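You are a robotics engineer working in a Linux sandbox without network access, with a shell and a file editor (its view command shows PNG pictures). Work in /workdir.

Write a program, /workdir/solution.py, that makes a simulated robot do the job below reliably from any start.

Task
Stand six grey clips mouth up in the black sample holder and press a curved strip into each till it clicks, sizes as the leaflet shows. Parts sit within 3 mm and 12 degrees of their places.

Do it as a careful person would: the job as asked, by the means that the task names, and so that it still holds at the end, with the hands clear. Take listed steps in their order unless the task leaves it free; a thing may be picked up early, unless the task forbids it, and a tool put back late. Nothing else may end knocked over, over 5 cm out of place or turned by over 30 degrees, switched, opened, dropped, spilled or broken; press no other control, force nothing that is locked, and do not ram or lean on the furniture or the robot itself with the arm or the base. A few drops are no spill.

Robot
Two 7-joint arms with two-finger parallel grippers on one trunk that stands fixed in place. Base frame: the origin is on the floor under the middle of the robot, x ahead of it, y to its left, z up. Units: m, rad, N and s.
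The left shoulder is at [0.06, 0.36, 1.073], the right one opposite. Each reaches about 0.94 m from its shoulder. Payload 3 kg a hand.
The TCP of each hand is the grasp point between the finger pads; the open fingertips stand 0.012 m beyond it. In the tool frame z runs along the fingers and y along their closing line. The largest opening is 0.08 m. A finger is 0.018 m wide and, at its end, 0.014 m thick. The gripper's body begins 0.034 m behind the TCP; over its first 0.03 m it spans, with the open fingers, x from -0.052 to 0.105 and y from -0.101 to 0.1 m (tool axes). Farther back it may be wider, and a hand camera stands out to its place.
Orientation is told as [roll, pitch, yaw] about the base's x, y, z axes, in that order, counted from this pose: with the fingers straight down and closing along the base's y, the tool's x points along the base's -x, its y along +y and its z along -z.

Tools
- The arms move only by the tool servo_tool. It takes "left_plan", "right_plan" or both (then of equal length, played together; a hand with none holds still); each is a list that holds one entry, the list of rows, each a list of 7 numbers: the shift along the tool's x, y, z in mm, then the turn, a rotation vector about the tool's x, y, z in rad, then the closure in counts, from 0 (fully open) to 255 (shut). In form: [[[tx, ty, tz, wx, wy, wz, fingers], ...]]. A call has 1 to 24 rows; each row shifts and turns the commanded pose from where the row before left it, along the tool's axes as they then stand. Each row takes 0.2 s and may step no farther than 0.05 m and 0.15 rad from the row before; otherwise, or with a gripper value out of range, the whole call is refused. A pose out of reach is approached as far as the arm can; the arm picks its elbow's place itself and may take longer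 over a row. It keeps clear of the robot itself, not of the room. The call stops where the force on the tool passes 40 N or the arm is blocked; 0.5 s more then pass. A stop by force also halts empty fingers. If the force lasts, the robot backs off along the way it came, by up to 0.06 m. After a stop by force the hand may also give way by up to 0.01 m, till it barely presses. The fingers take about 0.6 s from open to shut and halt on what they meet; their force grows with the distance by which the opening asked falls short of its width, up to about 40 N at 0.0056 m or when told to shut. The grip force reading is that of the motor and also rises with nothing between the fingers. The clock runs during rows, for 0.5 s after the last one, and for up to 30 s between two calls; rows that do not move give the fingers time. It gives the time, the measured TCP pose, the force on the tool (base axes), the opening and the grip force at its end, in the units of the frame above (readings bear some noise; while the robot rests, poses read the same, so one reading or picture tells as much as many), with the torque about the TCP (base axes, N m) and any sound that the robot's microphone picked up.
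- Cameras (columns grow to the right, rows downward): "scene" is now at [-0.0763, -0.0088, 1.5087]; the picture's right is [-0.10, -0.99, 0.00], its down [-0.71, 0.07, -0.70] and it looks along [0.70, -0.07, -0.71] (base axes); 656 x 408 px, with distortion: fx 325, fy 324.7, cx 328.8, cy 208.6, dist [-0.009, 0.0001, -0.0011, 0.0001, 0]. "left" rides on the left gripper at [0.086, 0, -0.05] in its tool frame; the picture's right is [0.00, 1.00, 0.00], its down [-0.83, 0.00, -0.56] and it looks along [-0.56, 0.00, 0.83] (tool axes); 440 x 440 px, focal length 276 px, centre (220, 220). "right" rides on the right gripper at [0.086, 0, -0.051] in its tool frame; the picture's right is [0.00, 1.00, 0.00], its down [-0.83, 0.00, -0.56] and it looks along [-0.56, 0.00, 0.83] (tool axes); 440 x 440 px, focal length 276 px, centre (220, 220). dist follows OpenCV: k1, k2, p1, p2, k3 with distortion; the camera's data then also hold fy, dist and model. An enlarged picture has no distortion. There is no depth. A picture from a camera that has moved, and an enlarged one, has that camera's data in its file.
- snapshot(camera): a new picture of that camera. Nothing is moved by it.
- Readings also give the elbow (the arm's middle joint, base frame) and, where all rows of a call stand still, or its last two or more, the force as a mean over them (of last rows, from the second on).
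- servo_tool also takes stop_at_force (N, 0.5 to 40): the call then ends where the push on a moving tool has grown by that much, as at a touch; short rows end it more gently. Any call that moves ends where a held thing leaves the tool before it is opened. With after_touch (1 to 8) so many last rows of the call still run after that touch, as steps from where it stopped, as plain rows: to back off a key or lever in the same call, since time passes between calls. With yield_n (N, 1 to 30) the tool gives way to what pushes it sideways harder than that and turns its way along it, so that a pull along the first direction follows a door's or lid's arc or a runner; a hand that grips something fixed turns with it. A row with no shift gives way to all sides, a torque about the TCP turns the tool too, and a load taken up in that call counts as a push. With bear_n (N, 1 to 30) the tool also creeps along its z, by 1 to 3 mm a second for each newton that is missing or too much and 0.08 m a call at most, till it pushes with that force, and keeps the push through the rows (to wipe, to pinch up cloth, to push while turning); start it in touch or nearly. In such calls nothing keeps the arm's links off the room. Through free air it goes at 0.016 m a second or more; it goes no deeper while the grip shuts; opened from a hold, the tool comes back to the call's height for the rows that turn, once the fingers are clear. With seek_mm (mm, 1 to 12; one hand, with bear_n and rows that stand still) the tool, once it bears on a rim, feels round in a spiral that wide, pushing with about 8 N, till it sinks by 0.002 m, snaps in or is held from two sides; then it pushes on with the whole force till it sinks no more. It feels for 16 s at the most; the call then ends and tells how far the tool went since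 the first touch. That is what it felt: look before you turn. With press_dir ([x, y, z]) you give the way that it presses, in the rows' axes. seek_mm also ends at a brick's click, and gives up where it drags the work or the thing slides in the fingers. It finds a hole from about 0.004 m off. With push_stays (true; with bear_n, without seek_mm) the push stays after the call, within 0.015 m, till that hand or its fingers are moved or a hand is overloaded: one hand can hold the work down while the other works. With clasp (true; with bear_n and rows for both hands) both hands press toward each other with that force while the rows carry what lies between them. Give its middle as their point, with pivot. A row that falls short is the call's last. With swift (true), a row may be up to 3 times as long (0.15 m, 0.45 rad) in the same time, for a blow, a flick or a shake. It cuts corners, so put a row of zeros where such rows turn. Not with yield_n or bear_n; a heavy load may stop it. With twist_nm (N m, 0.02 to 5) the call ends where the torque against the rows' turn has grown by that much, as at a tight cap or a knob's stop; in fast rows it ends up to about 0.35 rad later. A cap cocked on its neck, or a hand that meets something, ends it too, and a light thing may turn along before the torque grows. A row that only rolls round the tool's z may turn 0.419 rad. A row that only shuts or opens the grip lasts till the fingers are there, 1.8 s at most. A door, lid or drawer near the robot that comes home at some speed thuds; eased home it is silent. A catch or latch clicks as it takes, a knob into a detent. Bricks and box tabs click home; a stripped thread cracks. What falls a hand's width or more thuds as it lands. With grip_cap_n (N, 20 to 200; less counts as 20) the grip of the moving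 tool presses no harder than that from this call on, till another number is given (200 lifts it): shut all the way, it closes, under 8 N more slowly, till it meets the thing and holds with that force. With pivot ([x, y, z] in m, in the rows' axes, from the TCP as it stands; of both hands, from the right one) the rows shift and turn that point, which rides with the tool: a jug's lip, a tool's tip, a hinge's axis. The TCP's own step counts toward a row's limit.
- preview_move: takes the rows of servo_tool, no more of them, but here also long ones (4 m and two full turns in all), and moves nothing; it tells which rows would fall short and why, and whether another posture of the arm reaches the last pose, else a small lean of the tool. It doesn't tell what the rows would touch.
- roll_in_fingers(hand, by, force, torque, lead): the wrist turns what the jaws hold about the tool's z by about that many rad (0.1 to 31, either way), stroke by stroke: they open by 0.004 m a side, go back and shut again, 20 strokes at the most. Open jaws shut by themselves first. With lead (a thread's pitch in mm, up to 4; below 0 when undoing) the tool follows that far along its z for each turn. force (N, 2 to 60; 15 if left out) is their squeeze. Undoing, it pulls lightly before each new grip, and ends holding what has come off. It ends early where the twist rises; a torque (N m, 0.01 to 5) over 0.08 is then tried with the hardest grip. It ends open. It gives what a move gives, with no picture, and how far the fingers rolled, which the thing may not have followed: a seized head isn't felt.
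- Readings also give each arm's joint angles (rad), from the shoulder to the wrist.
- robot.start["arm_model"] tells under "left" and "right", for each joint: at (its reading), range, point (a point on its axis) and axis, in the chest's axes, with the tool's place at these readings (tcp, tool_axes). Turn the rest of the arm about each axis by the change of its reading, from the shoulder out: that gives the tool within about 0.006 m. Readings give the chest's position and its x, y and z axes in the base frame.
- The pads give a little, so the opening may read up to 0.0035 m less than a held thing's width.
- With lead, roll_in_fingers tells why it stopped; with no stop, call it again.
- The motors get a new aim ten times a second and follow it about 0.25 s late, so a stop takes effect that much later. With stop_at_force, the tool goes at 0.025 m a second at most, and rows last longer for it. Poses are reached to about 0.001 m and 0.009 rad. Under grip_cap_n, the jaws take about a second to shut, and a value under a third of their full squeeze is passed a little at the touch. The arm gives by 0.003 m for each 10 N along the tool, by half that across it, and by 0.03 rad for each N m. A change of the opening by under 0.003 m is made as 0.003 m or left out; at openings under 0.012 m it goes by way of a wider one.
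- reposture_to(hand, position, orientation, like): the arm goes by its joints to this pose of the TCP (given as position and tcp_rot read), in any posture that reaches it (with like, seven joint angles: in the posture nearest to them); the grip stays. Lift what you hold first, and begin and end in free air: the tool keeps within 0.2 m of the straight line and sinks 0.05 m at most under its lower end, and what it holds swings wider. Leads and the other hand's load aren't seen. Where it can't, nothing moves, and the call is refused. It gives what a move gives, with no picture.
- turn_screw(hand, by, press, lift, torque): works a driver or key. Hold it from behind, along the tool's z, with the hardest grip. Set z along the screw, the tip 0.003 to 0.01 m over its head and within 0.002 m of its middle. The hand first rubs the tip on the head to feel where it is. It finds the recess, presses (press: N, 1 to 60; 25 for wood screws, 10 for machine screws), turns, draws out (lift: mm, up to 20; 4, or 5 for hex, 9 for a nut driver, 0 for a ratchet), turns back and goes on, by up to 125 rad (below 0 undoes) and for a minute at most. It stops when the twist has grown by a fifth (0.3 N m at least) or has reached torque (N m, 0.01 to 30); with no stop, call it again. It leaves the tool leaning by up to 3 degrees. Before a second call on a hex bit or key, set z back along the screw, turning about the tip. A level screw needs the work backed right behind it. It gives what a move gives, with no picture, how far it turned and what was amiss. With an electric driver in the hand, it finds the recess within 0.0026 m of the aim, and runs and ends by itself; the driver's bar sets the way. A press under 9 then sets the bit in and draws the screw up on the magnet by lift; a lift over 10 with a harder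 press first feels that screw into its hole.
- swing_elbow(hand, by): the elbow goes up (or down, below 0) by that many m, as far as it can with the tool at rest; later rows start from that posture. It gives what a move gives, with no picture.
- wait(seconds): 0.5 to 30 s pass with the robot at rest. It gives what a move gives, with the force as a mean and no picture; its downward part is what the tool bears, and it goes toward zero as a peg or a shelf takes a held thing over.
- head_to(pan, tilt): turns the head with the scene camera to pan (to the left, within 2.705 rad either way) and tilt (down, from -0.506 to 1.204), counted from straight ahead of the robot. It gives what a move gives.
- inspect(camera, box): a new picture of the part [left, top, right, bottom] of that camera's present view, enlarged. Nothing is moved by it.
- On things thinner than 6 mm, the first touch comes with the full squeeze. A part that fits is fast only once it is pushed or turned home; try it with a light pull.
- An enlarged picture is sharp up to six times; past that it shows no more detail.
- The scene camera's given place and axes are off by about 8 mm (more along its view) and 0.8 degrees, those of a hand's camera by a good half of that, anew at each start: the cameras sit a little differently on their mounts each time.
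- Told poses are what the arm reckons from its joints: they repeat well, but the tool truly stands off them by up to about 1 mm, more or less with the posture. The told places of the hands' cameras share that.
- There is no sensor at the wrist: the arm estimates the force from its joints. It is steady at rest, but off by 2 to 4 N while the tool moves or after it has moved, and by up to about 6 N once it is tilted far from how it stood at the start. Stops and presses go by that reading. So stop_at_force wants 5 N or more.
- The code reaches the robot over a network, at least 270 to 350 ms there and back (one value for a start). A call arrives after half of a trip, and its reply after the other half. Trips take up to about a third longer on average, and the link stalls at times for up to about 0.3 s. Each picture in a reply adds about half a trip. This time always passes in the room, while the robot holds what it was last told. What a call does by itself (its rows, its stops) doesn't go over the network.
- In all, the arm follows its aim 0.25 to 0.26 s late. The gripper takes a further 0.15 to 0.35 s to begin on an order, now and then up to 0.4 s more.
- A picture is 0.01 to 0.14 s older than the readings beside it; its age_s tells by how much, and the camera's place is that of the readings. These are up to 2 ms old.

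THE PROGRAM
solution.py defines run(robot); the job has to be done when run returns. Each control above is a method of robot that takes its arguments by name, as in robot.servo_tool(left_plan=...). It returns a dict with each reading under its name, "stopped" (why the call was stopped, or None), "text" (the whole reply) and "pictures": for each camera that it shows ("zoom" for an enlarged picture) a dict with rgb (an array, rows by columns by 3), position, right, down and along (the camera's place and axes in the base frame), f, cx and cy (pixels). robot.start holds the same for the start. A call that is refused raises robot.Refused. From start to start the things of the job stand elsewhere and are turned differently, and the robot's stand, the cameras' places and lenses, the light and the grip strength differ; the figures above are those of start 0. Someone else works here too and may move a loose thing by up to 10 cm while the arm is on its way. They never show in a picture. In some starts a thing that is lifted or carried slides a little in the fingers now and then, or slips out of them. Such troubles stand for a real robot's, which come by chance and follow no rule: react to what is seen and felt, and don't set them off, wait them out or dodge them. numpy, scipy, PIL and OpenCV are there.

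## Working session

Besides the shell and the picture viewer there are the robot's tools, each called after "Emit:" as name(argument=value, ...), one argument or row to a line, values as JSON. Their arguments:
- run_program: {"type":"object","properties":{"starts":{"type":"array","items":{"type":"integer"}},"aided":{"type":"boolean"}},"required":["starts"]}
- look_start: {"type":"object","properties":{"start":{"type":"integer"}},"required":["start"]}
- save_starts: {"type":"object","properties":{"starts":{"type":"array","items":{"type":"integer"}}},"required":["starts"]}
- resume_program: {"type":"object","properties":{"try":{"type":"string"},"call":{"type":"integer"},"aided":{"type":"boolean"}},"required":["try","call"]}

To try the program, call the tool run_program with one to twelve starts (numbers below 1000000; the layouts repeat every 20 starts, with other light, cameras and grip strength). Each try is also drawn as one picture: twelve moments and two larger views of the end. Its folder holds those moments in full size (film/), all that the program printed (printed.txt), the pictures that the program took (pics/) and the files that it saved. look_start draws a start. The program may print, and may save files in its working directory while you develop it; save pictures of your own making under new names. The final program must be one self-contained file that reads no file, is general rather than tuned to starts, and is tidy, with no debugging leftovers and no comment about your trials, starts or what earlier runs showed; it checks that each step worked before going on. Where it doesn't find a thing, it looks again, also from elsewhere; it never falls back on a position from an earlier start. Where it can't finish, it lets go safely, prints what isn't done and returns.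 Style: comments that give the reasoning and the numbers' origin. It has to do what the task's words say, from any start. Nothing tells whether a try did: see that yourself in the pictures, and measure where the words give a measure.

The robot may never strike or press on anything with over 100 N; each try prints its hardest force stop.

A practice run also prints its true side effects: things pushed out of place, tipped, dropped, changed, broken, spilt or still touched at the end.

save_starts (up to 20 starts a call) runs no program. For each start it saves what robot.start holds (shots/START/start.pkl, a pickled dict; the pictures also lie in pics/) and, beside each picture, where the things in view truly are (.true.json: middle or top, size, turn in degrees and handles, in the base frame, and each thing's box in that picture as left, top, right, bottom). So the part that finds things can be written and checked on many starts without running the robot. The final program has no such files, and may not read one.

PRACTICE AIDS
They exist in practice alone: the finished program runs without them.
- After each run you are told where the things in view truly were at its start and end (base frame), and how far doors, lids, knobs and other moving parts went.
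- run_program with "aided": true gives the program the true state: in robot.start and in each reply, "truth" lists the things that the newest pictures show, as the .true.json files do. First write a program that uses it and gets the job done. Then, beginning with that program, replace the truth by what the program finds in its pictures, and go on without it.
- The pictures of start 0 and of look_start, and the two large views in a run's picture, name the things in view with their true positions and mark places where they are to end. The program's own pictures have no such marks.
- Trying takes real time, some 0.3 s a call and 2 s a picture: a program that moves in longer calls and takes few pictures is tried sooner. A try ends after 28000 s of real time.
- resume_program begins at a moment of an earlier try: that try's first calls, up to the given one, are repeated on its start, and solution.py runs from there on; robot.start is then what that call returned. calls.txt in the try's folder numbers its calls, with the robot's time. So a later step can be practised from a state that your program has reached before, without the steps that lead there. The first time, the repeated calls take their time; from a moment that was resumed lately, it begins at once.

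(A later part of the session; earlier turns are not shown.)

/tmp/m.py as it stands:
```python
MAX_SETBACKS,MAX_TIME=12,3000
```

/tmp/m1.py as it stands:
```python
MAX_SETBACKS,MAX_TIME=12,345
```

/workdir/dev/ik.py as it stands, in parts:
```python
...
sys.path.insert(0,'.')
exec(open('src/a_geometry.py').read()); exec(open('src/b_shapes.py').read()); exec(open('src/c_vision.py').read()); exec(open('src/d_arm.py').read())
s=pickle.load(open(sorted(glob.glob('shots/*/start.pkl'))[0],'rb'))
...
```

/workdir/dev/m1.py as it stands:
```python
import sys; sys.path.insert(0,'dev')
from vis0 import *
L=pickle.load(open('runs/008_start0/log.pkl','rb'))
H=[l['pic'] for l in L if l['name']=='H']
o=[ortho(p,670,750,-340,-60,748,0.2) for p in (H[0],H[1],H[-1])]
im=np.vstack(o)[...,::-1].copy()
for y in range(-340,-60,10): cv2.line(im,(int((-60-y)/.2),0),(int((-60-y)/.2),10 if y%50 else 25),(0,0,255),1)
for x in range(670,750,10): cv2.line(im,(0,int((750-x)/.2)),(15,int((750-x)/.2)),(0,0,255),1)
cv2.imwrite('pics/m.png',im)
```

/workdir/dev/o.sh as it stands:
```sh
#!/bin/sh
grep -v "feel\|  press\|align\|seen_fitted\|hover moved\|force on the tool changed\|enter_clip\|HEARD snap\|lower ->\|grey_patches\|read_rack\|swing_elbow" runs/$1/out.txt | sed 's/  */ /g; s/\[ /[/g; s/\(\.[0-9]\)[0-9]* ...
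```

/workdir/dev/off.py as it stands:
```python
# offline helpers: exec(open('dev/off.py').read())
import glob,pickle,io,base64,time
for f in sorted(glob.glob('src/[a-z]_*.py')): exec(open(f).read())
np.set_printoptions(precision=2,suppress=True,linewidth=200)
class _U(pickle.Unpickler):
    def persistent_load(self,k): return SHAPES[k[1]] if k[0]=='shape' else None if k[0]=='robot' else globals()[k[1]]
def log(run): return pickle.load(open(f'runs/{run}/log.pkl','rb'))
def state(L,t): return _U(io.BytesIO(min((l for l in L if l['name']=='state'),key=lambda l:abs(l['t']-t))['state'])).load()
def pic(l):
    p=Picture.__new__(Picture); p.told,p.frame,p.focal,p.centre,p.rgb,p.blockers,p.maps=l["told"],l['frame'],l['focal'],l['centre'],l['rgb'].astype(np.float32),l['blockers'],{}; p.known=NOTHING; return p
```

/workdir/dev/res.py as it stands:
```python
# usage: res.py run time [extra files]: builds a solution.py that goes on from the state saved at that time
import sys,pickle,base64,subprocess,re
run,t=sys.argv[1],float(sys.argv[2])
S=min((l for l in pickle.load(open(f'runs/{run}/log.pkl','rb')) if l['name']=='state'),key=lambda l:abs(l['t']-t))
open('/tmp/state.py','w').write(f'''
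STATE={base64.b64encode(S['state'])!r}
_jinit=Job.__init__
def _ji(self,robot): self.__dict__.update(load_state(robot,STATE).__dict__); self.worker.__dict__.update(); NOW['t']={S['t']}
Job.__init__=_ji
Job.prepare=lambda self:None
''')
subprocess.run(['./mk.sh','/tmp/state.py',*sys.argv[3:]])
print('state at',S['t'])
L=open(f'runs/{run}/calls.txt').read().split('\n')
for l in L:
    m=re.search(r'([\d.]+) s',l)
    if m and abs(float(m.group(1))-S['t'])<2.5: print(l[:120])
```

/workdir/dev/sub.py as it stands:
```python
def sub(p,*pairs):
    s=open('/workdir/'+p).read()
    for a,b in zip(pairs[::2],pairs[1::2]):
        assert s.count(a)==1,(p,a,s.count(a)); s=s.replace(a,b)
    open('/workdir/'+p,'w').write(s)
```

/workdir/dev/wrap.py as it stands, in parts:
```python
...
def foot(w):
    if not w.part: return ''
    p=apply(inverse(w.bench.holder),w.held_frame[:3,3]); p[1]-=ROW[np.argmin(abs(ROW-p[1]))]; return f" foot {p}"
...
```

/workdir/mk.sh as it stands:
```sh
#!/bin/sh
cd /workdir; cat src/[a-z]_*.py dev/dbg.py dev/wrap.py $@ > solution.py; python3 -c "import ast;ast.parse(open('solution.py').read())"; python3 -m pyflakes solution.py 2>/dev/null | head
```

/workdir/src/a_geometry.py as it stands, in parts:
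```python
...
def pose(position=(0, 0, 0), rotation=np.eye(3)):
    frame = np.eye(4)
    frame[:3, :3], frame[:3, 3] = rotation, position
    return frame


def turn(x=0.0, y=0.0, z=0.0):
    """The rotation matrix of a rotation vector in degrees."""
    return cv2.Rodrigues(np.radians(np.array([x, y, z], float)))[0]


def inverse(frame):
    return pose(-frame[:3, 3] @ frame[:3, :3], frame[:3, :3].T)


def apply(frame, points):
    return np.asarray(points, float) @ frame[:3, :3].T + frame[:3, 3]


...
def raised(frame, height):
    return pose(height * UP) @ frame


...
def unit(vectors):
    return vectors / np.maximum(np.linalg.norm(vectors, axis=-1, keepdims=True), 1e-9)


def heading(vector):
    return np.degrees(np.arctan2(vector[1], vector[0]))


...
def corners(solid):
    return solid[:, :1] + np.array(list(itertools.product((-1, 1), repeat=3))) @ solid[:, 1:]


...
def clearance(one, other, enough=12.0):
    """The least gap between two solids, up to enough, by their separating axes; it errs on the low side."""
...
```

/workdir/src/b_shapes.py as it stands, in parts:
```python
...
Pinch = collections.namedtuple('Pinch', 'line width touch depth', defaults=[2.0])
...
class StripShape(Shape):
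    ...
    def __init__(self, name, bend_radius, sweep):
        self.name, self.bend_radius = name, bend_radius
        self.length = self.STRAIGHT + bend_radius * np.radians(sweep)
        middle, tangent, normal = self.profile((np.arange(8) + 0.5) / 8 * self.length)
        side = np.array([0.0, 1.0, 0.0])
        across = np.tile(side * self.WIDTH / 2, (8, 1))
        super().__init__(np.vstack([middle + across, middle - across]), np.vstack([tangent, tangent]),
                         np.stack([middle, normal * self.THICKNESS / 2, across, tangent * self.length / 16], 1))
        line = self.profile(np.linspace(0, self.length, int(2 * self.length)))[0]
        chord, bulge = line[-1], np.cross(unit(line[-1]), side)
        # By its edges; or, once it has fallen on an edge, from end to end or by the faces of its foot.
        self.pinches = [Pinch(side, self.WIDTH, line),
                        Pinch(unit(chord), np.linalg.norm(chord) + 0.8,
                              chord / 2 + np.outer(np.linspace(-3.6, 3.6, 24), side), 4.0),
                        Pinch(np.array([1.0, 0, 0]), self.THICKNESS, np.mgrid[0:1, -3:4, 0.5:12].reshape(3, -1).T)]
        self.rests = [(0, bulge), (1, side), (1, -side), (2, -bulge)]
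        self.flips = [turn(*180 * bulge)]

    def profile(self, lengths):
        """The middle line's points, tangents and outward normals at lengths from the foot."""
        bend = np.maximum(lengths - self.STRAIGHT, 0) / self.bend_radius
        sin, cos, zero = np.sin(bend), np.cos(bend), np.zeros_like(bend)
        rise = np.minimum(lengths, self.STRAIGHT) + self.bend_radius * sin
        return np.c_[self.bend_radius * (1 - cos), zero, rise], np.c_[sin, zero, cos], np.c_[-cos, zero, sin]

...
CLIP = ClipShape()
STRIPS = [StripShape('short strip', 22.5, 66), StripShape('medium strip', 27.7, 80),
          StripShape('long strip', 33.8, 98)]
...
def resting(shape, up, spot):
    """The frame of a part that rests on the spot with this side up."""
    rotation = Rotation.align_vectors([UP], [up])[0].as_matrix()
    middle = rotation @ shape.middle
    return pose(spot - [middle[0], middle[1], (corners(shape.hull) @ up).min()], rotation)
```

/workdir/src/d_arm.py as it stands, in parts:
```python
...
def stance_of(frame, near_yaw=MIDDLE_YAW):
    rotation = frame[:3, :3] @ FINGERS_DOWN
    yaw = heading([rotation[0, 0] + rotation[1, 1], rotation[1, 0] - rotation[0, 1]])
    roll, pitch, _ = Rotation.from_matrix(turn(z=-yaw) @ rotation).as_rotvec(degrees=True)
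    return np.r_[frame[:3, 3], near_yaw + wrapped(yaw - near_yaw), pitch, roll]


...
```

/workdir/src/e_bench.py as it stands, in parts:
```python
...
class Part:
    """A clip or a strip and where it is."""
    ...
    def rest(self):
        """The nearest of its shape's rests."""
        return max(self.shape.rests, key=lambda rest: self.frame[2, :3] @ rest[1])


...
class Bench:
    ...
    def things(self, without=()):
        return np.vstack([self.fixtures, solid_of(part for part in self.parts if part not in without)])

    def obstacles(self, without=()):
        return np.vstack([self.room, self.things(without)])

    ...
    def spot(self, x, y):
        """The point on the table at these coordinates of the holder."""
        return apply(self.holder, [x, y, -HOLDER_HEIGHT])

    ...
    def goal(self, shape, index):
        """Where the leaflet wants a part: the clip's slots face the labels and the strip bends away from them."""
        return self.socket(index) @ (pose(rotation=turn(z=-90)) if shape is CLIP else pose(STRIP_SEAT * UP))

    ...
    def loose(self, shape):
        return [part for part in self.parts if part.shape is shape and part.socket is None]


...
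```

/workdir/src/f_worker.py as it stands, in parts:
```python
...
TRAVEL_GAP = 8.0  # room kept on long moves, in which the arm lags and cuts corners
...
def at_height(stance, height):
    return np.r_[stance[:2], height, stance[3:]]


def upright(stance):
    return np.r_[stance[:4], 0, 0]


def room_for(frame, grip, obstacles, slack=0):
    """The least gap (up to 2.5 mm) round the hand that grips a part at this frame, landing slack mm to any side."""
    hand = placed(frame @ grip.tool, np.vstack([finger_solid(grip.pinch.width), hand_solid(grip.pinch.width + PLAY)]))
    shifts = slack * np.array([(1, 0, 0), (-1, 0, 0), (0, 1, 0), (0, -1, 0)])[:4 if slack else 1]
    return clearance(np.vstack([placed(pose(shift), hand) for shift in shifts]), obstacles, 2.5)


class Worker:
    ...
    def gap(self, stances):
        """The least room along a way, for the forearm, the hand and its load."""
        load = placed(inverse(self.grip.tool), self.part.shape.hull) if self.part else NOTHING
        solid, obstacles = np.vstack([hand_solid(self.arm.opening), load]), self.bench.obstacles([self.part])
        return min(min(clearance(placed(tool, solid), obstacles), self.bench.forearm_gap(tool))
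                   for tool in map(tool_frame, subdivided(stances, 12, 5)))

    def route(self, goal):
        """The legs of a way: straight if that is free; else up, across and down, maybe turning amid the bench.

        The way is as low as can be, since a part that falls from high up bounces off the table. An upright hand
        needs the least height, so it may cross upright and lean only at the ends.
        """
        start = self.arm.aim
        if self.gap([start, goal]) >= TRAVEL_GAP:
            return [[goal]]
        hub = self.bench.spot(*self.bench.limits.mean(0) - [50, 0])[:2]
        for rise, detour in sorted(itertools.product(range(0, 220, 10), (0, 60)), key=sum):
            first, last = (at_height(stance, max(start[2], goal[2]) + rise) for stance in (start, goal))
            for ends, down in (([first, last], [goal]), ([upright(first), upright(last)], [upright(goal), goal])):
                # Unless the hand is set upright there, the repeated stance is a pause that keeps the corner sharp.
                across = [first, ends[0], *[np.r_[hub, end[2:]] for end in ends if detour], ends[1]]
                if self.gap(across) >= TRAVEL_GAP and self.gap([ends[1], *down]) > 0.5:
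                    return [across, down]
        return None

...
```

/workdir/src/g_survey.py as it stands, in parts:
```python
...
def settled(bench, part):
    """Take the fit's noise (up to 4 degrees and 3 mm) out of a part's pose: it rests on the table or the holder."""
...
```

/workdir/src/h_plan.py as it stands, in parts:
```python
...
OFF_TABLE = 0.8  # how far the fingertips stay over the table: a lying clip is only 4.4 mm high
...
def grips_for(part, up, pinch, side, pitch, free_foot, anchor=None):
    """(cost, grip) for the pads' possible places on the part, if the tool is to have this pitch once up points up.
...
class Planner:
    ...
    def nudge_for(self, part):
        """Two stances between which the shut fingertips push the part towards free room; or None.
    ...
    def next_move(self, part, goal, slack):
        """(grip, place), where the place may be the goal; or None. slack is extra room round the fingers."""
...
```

```bash
cd /workdir; dev/o.sh 046_start99 220; grep SHORT runs/046_start99/out.txt
```

```text
 281.0 == STEP clip 4
 281.0 next_move -> clip at [569.5 -210.4 742.0] up=[-0. -1. 0.] yaw=94 slack 0.0: w=14.4 pick [562.3 -210.9 753.8 184.1 44. 0. ] to [479.7 -179.0 754.0 -0.2 -46. 0. ] (0.2s)
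 299.6 pick -> q=0.9 [569.2 -212.2 742.0] w=13.6 dev [1.1 0. -0.8 0. 0.1 0. ]
 299.6 carry clip tip height 54 legs [3, 1] (0.1s)
 308.4 SHORT by [13.5 -5.3 0.9 27.9 14.0 0.2] want [478.3 -179.0 806.2 -0.2 -45.8 0. ] [0.1, 0.4, 0.2, 2.7, -0.0, -0.5, -0.1]
 313.5 carry clip tip height 14 legs [1] (0.0s)
 327.4 == STEP clip 4
 327.4 next_move -> clip at [491.5 -179.1 746.8 ] up=[0. 0. 1.] yaw=-90 slack 0.0: w=14.4 pick [491.5 -179.1 760.1 -0.2 0. 0. ] to GOAL (0.0s)
 336.7 pick -> q=0.9 [491.1 -178.9 746.8 ] w=13.9 dev [0.0 0. 0.4 0. 0.1 0. ]
 336.7 carry clip tip height 28 legs [3, 1] (0.0s)
 343.6 carry clip tip height 36 legs [3, 1] (0.0s)
 345.4 ABORT time
 345.4 END
 308.4 SHORT by [13.52 -5.31  0.92 27.95 14.05  0.26] want [ 478.38 -179.09  806.28   -0.25  -45.85    0.  ] [0.124, 0.454, 0.229, 2.724, -0.002, -0.572, -0.18]
```

```bash
cd /workdir; cat > /tmp/t.py <<'EOF'
exec(open('dev/off.py').read())
L=log('046_start99'); J=state(L,281); W=J.worker; B=J.bench; A=J.arm
A.reaches=lambda s:True
part=min(B.loose(CLIP),key=lambda p:np.linalg.norm(p.middle-[569,-210,742]))
grip,place=J.planner.next_move(part,B.goal(CLIP,4),0)
W.part,W.grip=part,grip; A.opening=13.6
start=stance_of(raised(part.frame@grip.tool,12)); goal=stance_of(raised(place@grip.tool,12)); print(start,goal)
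for rise in range(0,70,10):
    first,last=(at_height(s,max(start[2],goal[2])+rise) for s in (start,goal))
    print(rise,[round(W.gap(w),1) for w in ([first],[first,upright(first)],[upright(first),upright(last)],[upright(last),upright(goal)],[upright(goal),goal],[first,last])])
EOF
python3 /tmp/t.py
```

```text
[ 562.31 -210.95  765.84  184.18   44.      0.  ] [ 479.74 -179.09  766.02   -0.25  -46.      0.  ]
0 [np.float64(3.4), np.float64(3.4), np.float64(-5.5), np.float64(7.3), np.float64(7.3), np.float64(-5.6)]
10 [np.float64(4.1), np.float64(4.1), np.float64(4.5), np.float64(7.3), np.float64(7.3), np.float64(1.1)]
20 [np.float64(4.9), np.float64(4.9), np.float64(12.0), np.float64(7.3), np.float64(7.3), np.float64(4.9)]
30 [np.float64(5.6), np.float64(5.6), np.float64(12.0), np.float64(7.3), np.float64(7.3), np.float64(5.6)]
40 [np.float64(12.0), np.float64(12.0), np.float64(12.0), np.float64(7.3), np.float64(7.3), np.float64(12.0)]
50 [np.float64(12.0), np.float64(12.0), np.float64(12.0), np.float64(7.3), np.float64(7.3), np.float64(12.0)]
60 [np.float64(12.0), np.float64(12.0), np.float64(12.0), np.float64(7.3), np.float64(7.3), np.float64(12.0)]
```

```bash
cd /workdir; cat > /tmp/e.py <<'EOF'
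from sub import sub
sub('src/f_worker.py',
'''            for ends, down in (([first, last], [goal]), ([upright(first), upright(last)], [upright(goal), goal])):
                # Unless the hand is set upright there, the repeated stance is a pause that keeps the corner sharp.
                across = [first, ends[0], *[np.r_[hub, end[2:]] for end in ends if detour], ends[1]]
                if self.gap(across) >= TRAVEL_GAP and self.gap([ends[1], *down]) > 0.5:
                    return [across, down]
''',
'''            for ends, down in (([first, last], [goal]), ([upright(first), upright(last)], [upright(goal), goal])):
                across = [ends[0], *[np.r_[hub, end[2:]] for end in ends if detour], ends[1]]
                if self.gap(across) >= TRAVEL_GAP and min(self.gap([first, ends[0]]), self.gap([ends[1], *down])) > 0.5:
                    return [[first, *across], down]  # a repeated stance is a pause, which keeps the corner sharp
''')
EOF
cd dev; PYTHONPATH=. python3 /tmp/e.py; cd ..; python3 dev/lint.py; echo "MAX_SETBACKS,MAX_TIME=12,330" > /tmp/m1.py; python3 dev/res.py 044_start99 281 /tmp/m1.py >/dev/null; echo ok
```

```text
unused ['run', '_']
undefined set()
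blank lines before ----||def pose(position=(0, 0, 0), rotat
blank lines before ----||def boxes(*spans):|    """The soli
1744 lines
ok
```

Emit:
resume_program(
  try="044_start99",
  call=201,
)

```text
start 99: the program ran to its end; ended at 331 s after 29 calls; force stops 0; side effects: none; picture: runs/047_start99/film.png
truly, at the start (base frame, m): upright grey clip middle [0.612, -0.224, 0.75], turned -42.0 degrees; upright grey clip middle [0.622, -0.323, 0.747], turned -67.0 degrees; upright grey clip middle [0.651, -0.01, 0.747], turned -139.0 degrees; upright grey clip middle [0.577, 0.068, 0.747], turned 28.0 degrees; upright grey clip middle [0.57, -0.21, 0.742], turned 94.0 degrees; upright grey clip middle [0.525, -0.251, 0.747], turned -60.0 degrees; short sample strip middle [0.712, -0.154, 0.762], turned -90.0 degrees; short sample strip middle [0.712, -0.046, 0.762], turned -90.0 degrees; medium sample strip middle [0.717, -0.19, 0.765], turned -90.0 degrees; medium sample strip middle [0.717, -0.082, 0.765], turned -90.0 degrees; long sample strip middle [0.725, -0.01, 0.768], turned -90.0 degrees; long sample strip middle [0.725, -0.118, 0.768], turned -90.0 degrees; white sample box lid flap middle [0.495, 0.16, 0.741], turned to 0.0 degrees (shut 90.0, open 0.0); white sample box lid middle [0.495, 0.256, 0.741], turned to 0.0 degrees (shut 90.0, open 0.0); white sample box left lid wing middle [0.61, 0.253, 0.741], turned to 0.0 degrees (shut 90.0, open 0.0); ink pad middle [0.41, -0.598, 0.828], turned -180.0 degrees
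truly, at the end (base frame, m): upright grey clip middle [0.541, -0.28, 0.742], turned 90.0 degrees; upright grey clip middle [0.61, -0.046, 0.755], turned -90.0 degrees; upright grey clip middle [0.491, -0.179, 0.747], turned -90.0 degrees; upright grey clip middle [0.61, -0.082, 0.755], turned -90.0 degrees; long sample strip middle [0.725, -0.01, 0.768], turned -90.0 degrees; white sample box right side middle [0.369, 0.462, 0.741], turned to 0.0 degrees (shut 90.0, open 0.0); white sample box right back ear middle [0.369, 0.357, 0.741], turned to 0.0 degrees (shut 90.0, open 0.0); white sample box middle [0.495, 0.462, 0.741], turned -180.0 degrees; white sample box back wall middle [0.495, 0.356, 0.741], turned to -0.0 degrees (shut 90.0, open 0.0); white sample box lid flap middle [0.495, 0.16, 0.741], turned to 0.0 degrees (shut 90.0, open 0.0); white sample box right front ear middle [0.369, 0.569, 0.741], turned to -0.0 degrees (shut 90.0, open 0.0); leaflet middle [0.844, -0.13, 0.873], turned -90.0 degrees; white sample box right lid wing middle [0.379, 0.252, 0.741], turned to 0.0 degrees (shut 90.0, open 0.0); white sample box front wall middle [0.495, 0.568, 0.741], turned to -0.0 degrees (shut 90.0, open 0.0); white sample box lid middle [0.495, 0.256, 0.741], turned to 0.0 degrees (shut 90.0, open 0.0); white sample box wall top middle [0.495, 0.595, 0.741], turned to -0.0 degrees (shut 90.0, open 0.0)
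truly, parts that move: white sample box lid flap turns from 90 (shut) to 0 (open) degrees: 0 at the start, 0 to 0 on the way, 0 at the end; white sample box lid turns from 90 (shut) to 0 (open) degrees: 0 at the start, 0 to 0 on the way, 0 at the end; white sample box left lid wing turns from 90 (shut) to 0 (open) degrees: 0 at the start, 0 to 0 on the way, 0 at the end; white sample box right side turns from 90 (shut) to 0 (open) degrees: 0 at the start, 0 to 0 on the way, 0 at the end; white sample box right back ear turns from 90 (shut) to 0 (open) degrees: 0 at the start, 0 to 0 on the way, 0 at the end; white sample box back wall turns from 90 (shut) to 0 (open) degrees: -0 at the start, -0 to -0 on the way, -0 at the end; white sample box right front ear turns from 90 (shut) to 0 (open) degrees: -0 at the start, -0 to -0 on the way, -0 at the end; white sample box right lid wing turns from 90 (shut) to 0 (open) degrees: 0 at the start, 0 to 0 on the way, 0 at the end
```

```bash
cd /workdir; dev/o.sh 047_start99 220; grep SHORT runs/047_start99/out.txt
```

```text
 281.0 == STEP clip 4
 281.0 next_move -> clip at [569.5 -210.4 742.0] up=[-0. -1. 0.] yaw=94 slack 0.0: w=14.4 pick [562.3 -210.9 753.8 184.1 44. 0. ] to [479.7 -179.0 754.0 -0.2 -46. 0. ] (0.3s)
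 299.9 pick -> q=0.9 [569.1 -212.2 742.0] w=13.6 dev [1.1 0. -0.6 0. 0.1 0. ]
 299.9 carry clip tip height 34 legs [3, 2] (0.1s)
 324.8 == STEP clip 4
 324.8 next_move -> clip at [491.5 -179.1 746.8 ] up=[0. 0. 1.] yaw=-90 slack 0.0: w=14.4 pick [491.5 -179.1 760.1 -0.2 0. 0. ] to GOAL (0.0s)
 330.5 ABORT time
 330.5 END
```

```bash
cd /workdir; cat > dev/mc.py <<'EOF'
# planner Monte Carlo: a strip fallen in the lane while the earlier ones are fitted
exec(open('dev/off.py').read())
import sys
L=log('044_start99'); T=[l['t'] for l in L if l['name']=='state'][-6:]
rng=np.random.default_rng(1); N=int(sys.argv[1]) if len(sys.argv)>1 else 15
tot=collections.Counter()
for k,t in enumerate(T):
    res=collections.Counter(); t0=time.time()
    for n in range(N):
        J=state(L,t); B=J.bench; J.arm.reaches=lambda s:True
        shape=STRIPS[k//2]; part=B.loose(shape)[0]; part.slot=None
        while True:
            up=shape.rests[rng.choice([0,1,1,1,2,2,2])][1]
            x,y=rng.uniform(20,85),rng.uniform(-130,130)
            part.frame=pose(B.spot(x,y),turn(z=rng.uniform(0,360)))@resting(shape,up,np.zeros(3))
            if clearance(part.solid,B.things([part]))>0: break
        m=J.planner.next_move(part,B.goal(shape,k),0)
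        r='move' if m else 'nudge' if J.planner.nudge_for(part) else 'NONE'
        if m:
            ob=B.obstacles([part]); g=min(room_for(raised(part.frame,h),m[0],ob) for h in (12,24,35))
            if g<0: r+='-blocked'
        res[r]+=1; tot[r]+=1
        if r=='NONE' and len(sys.argv)>2: print('  ',k,round(x),round(y),part.rest[0],round(heading(part.frame[:3,0])))
    print(k,dict(res),'%.1fs each'%((time.time()-t0)/N),flush=True)
print(dict(tot))
EOF
python3 dev/mc.py 20
```

```text
0 {'move': 16, 'NONE': 4} 0.3s each
1 {'NONE': 3, 'move': 17} 0.3s each
2 {'move': 14, 'NONE': 6} 0.3s each
3 {'NONE': 5, 'move': 14, 'move-blocked': 1} 0.3s each
4 {'move': 14, 'NONE': 6} 0.4s each
5 {'NONE': 7, 'move': 13} 0.4s each
{'move': 88, 'NONE': 31, 'move-blocked': 1}
```

```bash
cd /workdir; cat > /tmp/e.py <<'EOF'
from sub import sub
sub('src/b_shapes.py',
'''        # By its edges; or, once it has fallen on an edge, from end to end or by the faces of its foot.
        self.pinches = [Pinch(side, self.WIDTH, line),
                        Pinch(unit(chord), np.linalg.norm(chord) + 0.8,
                              chord / 2 + np.outer(np.linspace(-3.6, 3.6, 24), side), 4.0),
                        Pinch(np.array([1.0, 0, 0]), self.THICKNESS, np.mgrid[0:1, -3:4, 0.5:12].reshape(3, -1).T)]
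''',
'''        # By its edges; or, once it has fallen on an edge, from end to end or by its faces. There the arc spans
        # the flat pad (9 mm to each side), and the height of that span adds to the width.
        spine, bow = np.outer(np.linspace(-3.6, 3.6, 24), side), 9 ** 2 / (2 * bend_radius)
        points, _, normals = self.profile(np.arange(self.STRAIGHT + 3, self.length, 7))
        self.pinches = [Pinch(side, self.WIDTH, line),
                        Pinch(unit(chord), np.linalg.norm(chord) + 0.8, chord / 2 + spine, 4.0),
                        Pinch(np.array([1.0, 0, 0]), self.THICKNESS, np.mgrid[0:1, -3:4, 0.5:12].reshape(3, -1).T),
                        *[Pinch(normal, self.THICKNESS + bow, point - normal * bow / 2 + spine, 4.0)
                          for point, normal in zip(points, normals)]]
''')
EOF
cd dev; PYTHONPATH=. python3 /tmp/e.py; cd ..; python3 dev/mc.py 20 v
```

```text
0 {'move': 20} 0.3s each
   1 70 51 1 46
1 {'NONE': 1, 'move': 19} 0.3s each
   2 31 -4 1 135
2 {'move': 19, 'NONE': 1} 0.3s each
   3 31 57 1 142
3 {'move': 18, 'NONE': 1, 'move-blocked': 1} 0.3s each
4 {'move': 20} 0.4s each
   5 78 105 1 9
   5 36 -44 1 -151
   5 62 16 1 -115
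5 {'move': 17, 'NONE': 3} 0.4s each
{'move': 113, 'NONE': 6, 'move-blocked': 1}
```

```bash
cd /workdir; grep "== STEP\|SETBACK" runs/044_start72/out.txt | sed -n 12,22p | cut -c1-150; python3 dev/res.py 044_start72 613 /tmp/m.py
```

```text
 595.4 == STEP long strip 5
 610.4 SETBACK the right arm was stopped: stopped in row 9 (right hand): the held thing left the tool; the commanded pose is now the measured one q 0.
 613.2 == STEP long strip 5
 638.0 SETBACK no long strip is found that the hand can take q 0.65/59 rival 0 n=2
 638.0 == STEP long strip 5
 666.9 SETBACK no long strip is found that the hand can take q 0.66/64 rival 0 n=2
 666.9 == STEP long strip 5
 695.5 SETBACK no long strip is found that the hand can take q 0.71/92 rival 0 n=2
 695.5 == STEP long strip 5
 724.3 SETBACK no long strip is found that the hand can take q 0.68/75 rival 0 n=2
 724.3 == STEP long strip 5
state at 613.2
442 611.8 s servo_tool
443 613.2 s servo_tool
444 613.5 s preview_move
445 614.9 s servo_tool
446 615.2 s inspect
447 615.6 s inspect
```

Emit:
resume_program(
  try="044_start72",
  call=444,
)

```text
start 72: the program ran to its end; ended at 1001 s after 384 calls; force stops 1, the hardest at 40 N; side effects: none; picture: runs/048_start72/film.png
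truly, at the start (base frame, m): upright grey clip middle [0.526, 0.047, 0.747], turned 32.0 degrees; upright grey clip middle [0.616, -0.036, 0.747], turned -66.0 degrees; upright grey clip middle [0.616, -0.144, 0.747], turned -55.0 degrees; upright grey clip middle [0.547, -0.114, 0.755], turned -102.0 degrees; upright grey clip middle [0.602, -0.27, 0.747], turned 31.0 degrees; short sample strip middle [0.662, -0.154, 0.762], turned -90.0 degrees; short sample strip middle [0.662, -0.046, 0.762], turned -90.0 degrees; medium sample strip middle [0.667, -0.19, 0.765], turned -90.0 degrees; medium sample strip middle [0.667, -0.082, 0.765], turned -90.0 degrees; long sample strip middle [0.675, -0.01, 0.768], turned -90.0 degrees; long sample strip middle [0.675, -0.118, 0.768], turned -90.0 degrees; white sample box left lid wing middle [0.56, 0.252, 0.741], turned to 0.0 degrees (shut 90.0, open 0.0); yellow packet middle [0.65, 0.252, 0.75], turned -85.0 degrees; orange packet middle [0.65, 0.34, 0.75], turned -94.0 degrees; white sample box lid middle [0.445, 0.255, 0.741], turned to 0.0 degrees (shut 90.0, open 0.0); white sample box lid flap middle [0.445, 0.159, 0.741], turned to 0.0 degrees (shut 90.0, open 0.0)
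truly, at the end (base frame, m): upright grey clip middle [0.56, -0.19, 0.755], turned -90.0 degrees; upright grey clip middle [0.561, -0.154, 0.755], turned -90.0 degrees; upright grey clip middle [0.56, -0.046, 0.755], turned -90.0 degrees; upright grey clip middle [0.561, -0.082, 0.755], turned -90.0 degrees; upright grey clip middle [0.56, -0.01, 0.755], turned -90.0 degrees; upright grey clip middle [0.561, -0.118, 0.755], turned -90.0 degrees; short sample strip middle [0.566, -0.046, 0.766], turned -90.0 degrees; short sample strip middle [0.566, -0.01, 0.766], turned -90.0 degrees; medium sample strip middle [0.575, -0.118, 0.768], turned -90.0 degrees; medium sample strip middle [0.575, -0.082, 0.768], turned -90.0 degrees; long sample strip middle [0.598, -0.086, 0.744], turned -162.0 degrees; long sample strip middle [0.583, -0.154, 0.77], turned -90.0 degrees; leaflet middle [0.794, -0.13, 0.873], turned -90.0 degrees; white sample box middle [0.445, 0.462, 0.741], turned -180.0 degrees; white sample box back wall middle [0.445, 0.356, 0.741], turned to -0.0 degrees (shut 90.0, open 0.0); white sample box right side middle [0.319, 0.462, 0.741], turned to 0.0 degrees (shut 90.0, open 0.0)
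truly, parts that move: white sample box left lid wing turns from 90 (shut) to 0 (open) degrees: 0 at the start, 0 to 0 on the way, 0 at the end; white sample box lid turns from 90 (shut) to 0 (open) degrees: 0 at the start, 0 to 0 on the way, 0 at the end; white sample box lid flap turns from 90 (shut) to 0 (open) degrees: 0 at the start, 0 to 0 on the way, 0 at the end; white sample box back wall turns from 90 (shut) to 0 (open) degrees: -0 at the start, -0 to -0 on the way, -0 at the end; white sample box right side turns from 90 (shut) to 0 (open) degrees: 0 at the start, 0 to 0 on the way, 0 at the end; white sample box right back ear turns from 90 (shut) to 0 (open) degrees: 0 at the start, 0 to 0 on the way, 0 at the end; white sample box front wall turns from 90 (shut) to 0 (open) degrees: -0 at the start, -0 to -0 on the way, -0 at the end; white sample box right lid wing turns from 90 (shut) to 0 (open) degrees: 0 at the start, 0 to 0 on the way, 0 at the end
```

```bash
cd /workdir; dev/o.sh 048_start72 220; grep SHORT runs/048_start72/out.txt
```

```text
 613.2 == STEP long strip 5
 620.1 read_row -> [('s', 0.1), ('s', 0.1), ('m', 0.1), ('s', 0.1), ('s', 0.2), ('s', 0.1)] (2.8s)
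 638.1 examine -> [611.4 -98.0 745.0] => long strip at [601.4 -85.5 743.7] up=[0. 1. -0.] yaw=143 q=0.9/233 rival 113 n=2 (1.9s)
 638.1 next_move -> long strip at [601.4 -85.5 743.7] up=[0. 1. -0.] yaw=143 slack 0.0: NONE (0.8s)
 638.1 nudge_for -> long strip at [601.4 -85.5 743.7] up=[0. 1. -0.] yaw=143 None (0.5s)
 638.1 SETBACK no long strip is found that the hand can take q 0.7/107 rival 0 n=2
 638.1 == STEP long strip 5
 649.6 read_row -> [('s', 0.2), ('s', 0.1), ('s', 0.1), ('m', 0.2), ('s', 0.2), ('s', 0.2)] (3.0s)
 667.6 examine -> [611.2 -98.7 745.0] => long strip at [601.2 -85.9 743.7] up=[0. 1. -0.] yaw=143 q=0.9/243 rival 117 n=2 (1.9s)
 667.6 next_move -> long strip at [601.2 -85.9 743.7] up=[0. 1. -0.] yaw=143 slack 1.5: NONE (1.9s)
 667.6 next_move -> long strip at [601.2 -85.9 743.7] up=[0. 1. -0.] yaw=143 slack 0: NONE (0.8s)
 667.6 nudge_for -> long strip at [601.2 -85.9 743.7] up=[0. 1. -0.] yaw=143 None (0.5s)
 667.6 SETBACK no long strip is found that the hand can take q 0.7/100 rival 0 n=2
 667.6 == STEP long strip 5
 681.1 read_row -> [('s', 0.1), ('s', 0.1), ('s', 0.1), ('m', 0.2), ('s', 0.2), ('s', 0.2)] (2.8s)
 698.9 examine -> [611.3 -97.9 745.0] => long strip at [601.2 -85.9 743.7] up=[0. 1. -0.] yaw=142 q=0.9/242 rival 89 n=2 (2.5s)
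 698.9 next_move -> long strip at [601.2 -85.9 743.7] up=[0. 1. -0.] yaw=142 slack 3.0: NONE (2.7s)
 698.9 next_move -> long strip at [601.2 -85.9 743.7] up=[0. 1. -0.] yaw=142 slack 0: NONE (1.0s)
 698.9 nudge_for -> long strip at [601.2 -85.9 743.7] up=[0. 1. -0.] yaw=142 None (0.5s)
 698.9 SETBACK no long strip is found that the hand can take q 0.6/74 rival 0 n=2
 698.9 == STEP long strip 5
 713.9 read_row -> [('s', 0.1), ('s', 0.1), ('s', 0.2), ('m', 0.2), ('s', 0.2), ('s', 0.1)] (4.0s)
 732.9 examine -> [611.5 -97.7 745.0] => long strip at [601.2 -85.9 743.7] up=[0. 1. -0.] yaw=143 q=0.9/246 rival 78 n=2 (2.1s)
 732.9 next_move -> long strip at [601.2 -85.9 743.7] up=[0. 1. -0.] yaw=143 slack 4.5: NONE (1.9s)
 732.9 next_move -> long strip at [601.2 -85.9 743.7] up=[0. 1. -0.] yaw=143 slack 0: NONE (0.8s)
 732.9 nudge_for -> long strip at [601.2 -85.9 743.7] up=[0. 1. -0.] yaw=143 None (0.5s)
 732.9 SETBACK no long strip is found that the hand can take q 0.6/78 rival 0 n=2
 732.9 == STEP long strip 5
 746.5 read_row -> [('s', 0.2), ('s', 0.1), ('s', 0.1), ('s', 0.2), ('s', 0.3), ('s', 0.2)] (4.8s)
 766.3 examine -> [611.0 -99.5 745.0] => long strip at [601.2 -85.8 743.7] up=[0. 1. -0.] yaw=142 q=0.9/241 rival 118 n=2 (1.8s)
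 766.3 next_move -> long strip at [601.2 -85.8 743.7] up=[0. 1. -0.] yaw=142 slack 4.5: NONE (1.8s)
 766.3 next_move -> long strip at [601.2 -85.8 743.7] up=[0. 1. -0.] yaw=142 slack 0: NONE (0.7s)
 766.3 nudge_for -> long strip at [601.2 -85.8 743.7] up=[0. 1. -0.] yaw=142 None (0.5s)
 766.3 SETBACK no long strip is found that the hand can take q 0.7/118 rival 0 n=2
 766.3 == STEP long strip 5
 779.5 read_row -> [('s', 0.2), ('s', 0.1), ('s', 0.1), ('m', 0.2), ('s', 0.2), ('s', 0.1)] (3.0s)
 797.6 examine -> [611.6 -96.9 745.0] => long strip at [601.2 -85.6 743.7] up=[0. 1. -0.] yaw=143 q=0.9/245 rival 119 n=2 (2.5s)
 797.6 next_move -> long strip at [601.2 -85.6 743.7] up=[0. 1. -0.] yaw=143 slack 4.5: NONE (2.6s)
 797.6 next_move -> long strip at [601.2 -85.6 743.7] up=[0. 1. -0.] yaw=143 slack 0: NONE (1.1s)
 797.6 nudge_for -> long strip at [601.2 -85.6 743.7] up=[0. 1. -0.] yaw=143 None (0.7s)
 797.6 SETBACK no long strip is found that the hand can take q 0.7/90 rival 0 n=2
 797.6 == STEP long strip 5
 812.8 read_row -> [('s', 0.1), ('m', 0.1), ('m', 0.1), ('s', 0.2), ('m', 0.2), ('s', 0.1)] (3.4s)
 831.4 examine -> [612.1 -90.7 745.0] => long strip at [601.5 -85.5 743.7] up=[0. 1. -0.] yaw=143 q=0.9/236 rival 120 n=2 (3.0s)
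 831.4 next_move -> long strip at [601.5 -85.5 743.7] up=[0. 1. -0.] yaw=143 slack 4.5: NONE (3.1s)
 831.4 next_move -> long strip at [601.5 -85.5 743.7] up=[0. 1. -0.] yaw=143 slack 0: NONE (1.4s)
 831.4 nudge_for -> long strip at [601.5 -85.5 743.7] up=[0. 1. -0.] yaw=143 None (0.9s)
 831.4 SETBACK no long strip is found that the hand can take q 0.7/120 rival 0 n=2
 831.4 == STEP long strip 5
 848.1 read_row -> [('s', 0.2), ('s', 0.1), ('s', 0.1), ('m', 0.2), ('s', 0.2), ('s', 0.1)] (3.6s)
 866.9 examine -> [611.4 -97.5 745.0] => long strip at [601.7 -85.4 743.7] up=[0. 1. -0.] yaw=143 q=0.9/232 rival 106 n=2 (2.5s)
 866.9 next_move -> long strip at [601.7 -85.4 743.7] up=[0. 1. -0.] yaw=143 slack 4.5: NONE (2.6s)
 866.9 next_move -> long strip at [601.7 -85.4 743.7] up=[0. 1. -0.] yaw=143 slack 0: NONE (1.1s)
 866.9 nudge_for -> long strip at [601.7 -85.4 743.7] up=[0. 1. -0.] yaw=143 None (0.6s)
 866.9 SETBACK no long strip is found that the hand can take q 0.7/87 rival 0 n=2
 866.9 == STEP long strip 5
 881.9 read_row -> [('s', 0.2), ('s', 0.1), ('m', 0.1), ('m', 0.2), ('s', 0.2), ('s', 0.1)] (3.9s)
 900.9 examine -> [611.5 -98.3 745.0] => long strip at [601.3 -85.9 743.7] up=[0. 1. -0.] yaw=143 q=0.9/241 rival 103 n=2 (2.0s)
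 900.9 next_move -> long strip at [601.3 -85.9 743.7] up=[0. 1. -0.] yaw=143 slack 4.5: NONE (1.9s)
 900.9 next_move -> long strip at [601.3 -85.9 743.7] up=[0. 1. -0.] yaw=143 slack 0: NONE (0.8s)
 900.9 nudge_for -> long strip at [601.3 -85.9 743.7] up=[0. 1. -0.] yaw=143 None (0.5s)
 900.9 SETBACK no long strip is found that the hand can take q 0.6/69 rival 0 n=2
 900.9 == STEP long strip 5
 914.6 read_row -> [('s', 0.2), ('s', 0.1), ('s', 0.2), ('m', 0.2), ('m', 0.2), ('s', 0.2)] (3.6s)
 933.3 examine -> [611.2 -98.2 745.0] => long strip at [601.3 -86.0 743.7] up=[0. 1. -0.] yaw=143 q=0.9/241 rival 83 n=2 (1.9s)
 933.3 next_move -> long strip at [601.3 -86.0 743.7] up=[0. 1. -0.] yaw=143 slack 4.5: NONE (2.1s)
 933.3 next_move -> long strip at [601.3 -86.0 743.7] up=[0. 1. -0.] yaw=143 slack 0: NONE (0.9s)
 933.3 nudge_for -> long strip at [601.3 -86.0 743.7] up=[0. 1. -0.] yaw=143 None (0.6s)
 933.3 SETBACK no long strip is found that the hand can take q 0.6/77 rival 0 n=2
 933.3 == STEP long strip 5
 947.0 read_row -> [('s', 0.2), ('s', 0.1), ('s', 0.1), ('s', 0.2), ('s', 0.2), ('s', 0.1)] (3.5s)
 965.5 examine -> [611.4 -98.0 745.0] => long strip at [601.7 -85.5 743.7] up=[0. 1. -0.] yaw=143 q=0.9/230 rival 117 n=2 (2.1s)
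 965.5 next_move -> long strip at [601.7 -85.5 743.7] up=[0. 1. -0.] yaw=143 slack 4.5: NONE (2.4s)
 965.5 next_move -> long strip at [601.7 -85.5 743.7] up=[0. 1. -0.] yaw=143 slack 0: NONE (1.1s)
 965.5 nudge_for -> long strip at [601.7 -85.5 743.7] up=[0. 1. -0.] yaw=143 None (0.5s)
 965.5 SETBACK no long strip is found that the hand can take q 0.7/86 rival 0 n=2
 965.5 == STEP long strip 5
 979.9 read_row -> [('s', 0.2), ('s', 0.1), ('s', 0.1), ('s', 0.2), ('m', 0.2), ('s', 0.1)] (5.5s)
1000.3 examine -> [611.5 -97.2 745.0] => long strip at [601.4 -85.6 743.7] up=[0. 1. -0.] yaw=143 q=0.9/232 rival 85 n=2 (2.9s)
1000.3 next_move -> long strip at [601.4 -85.6 743.7] up=[0. 1. -0.] yaw=143 slack 4.5: NONE (3.1s)
1000.3 next_move -> long strip at [601.4 -85.6 743.7] up=[0. 1. -0.] yaw=143 slack 0: NONE (1.3s)
1000.3 nudge_for -> long strip at [601.4 -85.6 743.7] up=[0. 1. -0.] yaw=143 None (0.9s)
1000.3 SETBACK no long strip is found that the hand can take q 0.6/79 rival 0 n=2
1000.3 ABORT setbacks
1000.3 END
```

```bash
cd /workdir; cat > dev/lane.py <<'EOF'
exec(open('dev/off.py').read())
L=log('048_start72'); J=state(L,613); B=J.bench; A=J.arm; A.reaches=lambda s:True
fits=[f for l in L if l['name']=='examine' and l['t']<640 for f in l['fits']]
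part=settled(B,Part(STRIPS[2],fits[-1][1])); B.parts.append(part)
def draw(solids,name='pics/plan.png',s=4):
    im=np.full((300*s,260*s,3),255,np.uint8)
    for solid,col in solids:
        for c in corners(solid):
            p=apply(inverse(B.holder),c); px=np.c_[(130-p[:,1])*s,(200-p[:,0])*s].astype(np.int32)
            cv2.polylines(im,[cv2.convexHull(px)],True,col,1)
    cv2.imwrite(name,im[60*s:240*s])
EOF
cat > /tmp/t.py <<'EOF'
exec(open('dev/lane.py').read())
print(apply(inverse(B.holder),part.middle),part.rest)
for p in B.parts:
    c=apply(inverse(B.holder),corners(p.solid).reshape(-1,3)); print(p.shape.name,p.socket,c.min(0),c.max(0))
ob=B.obstacles([part])
for i,pinch in enumerate(part.shape.pinches):
    for side in (1,-1):
        for pitch in (0,-15,15,30,-30):
            o=grips_for(part,part.rest[1],pinch,side,pitch,OFF_TABLE)
            if o:
                g=[room_for(part.frame,x[1],ob) for x in o]; k=np.argmax(g)
                if g[k]>-2: print(i,side,pitch,len(o),round(g[k],1),stance_of(part.frame@o[k][1].tool))
draw([(B.things([part]),(0,0,0)),(part.solid,(0,0,255))])
EOF
python3 /tmp/t.py
```

```text
[40.27 14.17 -4.3 ] (1, array([0., 1., 0.]))
short strip 0 [-0.12 85.88  0.98] [13.72 93.34 34.45]
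medium strip 2 [-1.82 14.72  0.97] [23.09 22.18 40.26]
long strip 4 [ -0.27 -58.08   0.97] [ 40.17 -50.61  46.59]
short strip 1 [-0.5  49.85  0.98] [13.61 57.37 34.28]
medium strip 3 [ -0.17 -22.09   0.96] [ 24.83 -14.56  40.25]
clip 3 [ -2.36 -25.46  -0.05] [  2.17 -10.98  13.95]
clip 1 [-2.89 46.39 -0.08] [ 1.84 60.92 13.98]
clip 0 [-2.38 83.16 -0.02] [ 2.06 97.59 13.92]
clip 5 [ -2.18 -97.03  -0.04] [  2.35 -82.58  13.94]
clip 2 [-2.75 10.4  -0.02] [ 1.79 24.87 13.92]
clip 4 [ -2.13 -61.62  -0.02] [  2.3  -47.16  13.92]
long strip None [ 35.52 -16.48  -8.  ] [53.71 44.11 -0.6 ]
1 1 30 15 -1.0 [597.51 -86.09 756.32   2.83  30.     0.  ]
2 1 0 111 0.4 [ 605.26 -108.66  756.48   52.57    0.      0.  ]
2 1 15 93 -0.1 [ 605.09 -108.88  757.75   52.57   15.      0.  ]
2 -1 0 111 0.4 [ 605.26 -108.66  756.48  232.57   -0.     -0.  ]
2 -1 -15 93 -0.1 [ 605.09 -108.88  757.75  232.57  -15.     -0.  ]
3 1 0 45 -1.0 [ 610.43 -100.12  754.98  237.66   -0.     -0.  ]
3 1 -15 22 -1.6 [ 607.78 -104.3   755.63  237.66  -15.     -0.  ]
3 -1 0 45 -1.0 [ 610.43 -100.12  754.98   57.66    0.      0.  ]
3 -1 15 22 -1.6 [ 607.78 -104.3   755.63   57.66   15.      0.  ]
4 1 0 45 -1.5 [ 611.69  -96.41  754.98 -110.48   -0.     -0.  ]
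4 1 -15 22 -1.6 [ 611.35  -97.34  755.37 -110.48  -15.     -0.  ]
4 -1 0 45 -1.5 [611.69 -96.41 754.98  69.52   0.     0.  ]
4 -1 15 22 -1.6 [611.35 -97.34 755.37  69.52  15.     0.  ]
5 1 0 45 -1.6 [614.12 -83.79 754.23 -98.61   0.    -0.  ]
5 1 -15 22 -1.9 [613.65 -86.87 754.34 -98.61 -15.    -0.  ]
5 1 15 22 -1.9 [614.02 -84.41 754.75 -98.61  15.    -0.  ]
5 -1 0 45 -1.6 [614.12 -83.79 754.23  81.39  -0.     0.  ]
5 -1 -15 22 -1.9 [613.67 -86.71 755.69  81.39 -15.     0.  ]
5 -1 15 22 -1.9 [613.65 -86.87 754.34  81.39  15.     0.  ]
6 1 0 45 -1.6 [613.79 -90.84 754.23 -86.74   0.    -0.  ]
6 -1 0 45 -1.6 [613.79 -90.84 754.23  93.26  -0.     0.  ]
7 1 0 45 -1.9 [614.12 -83.83 754.23 -74.88   0.    -0.  ]
7 -1 0 45 -1.9 [614.12 -83.83 754.23 105.12  -0.     0.  ]
```

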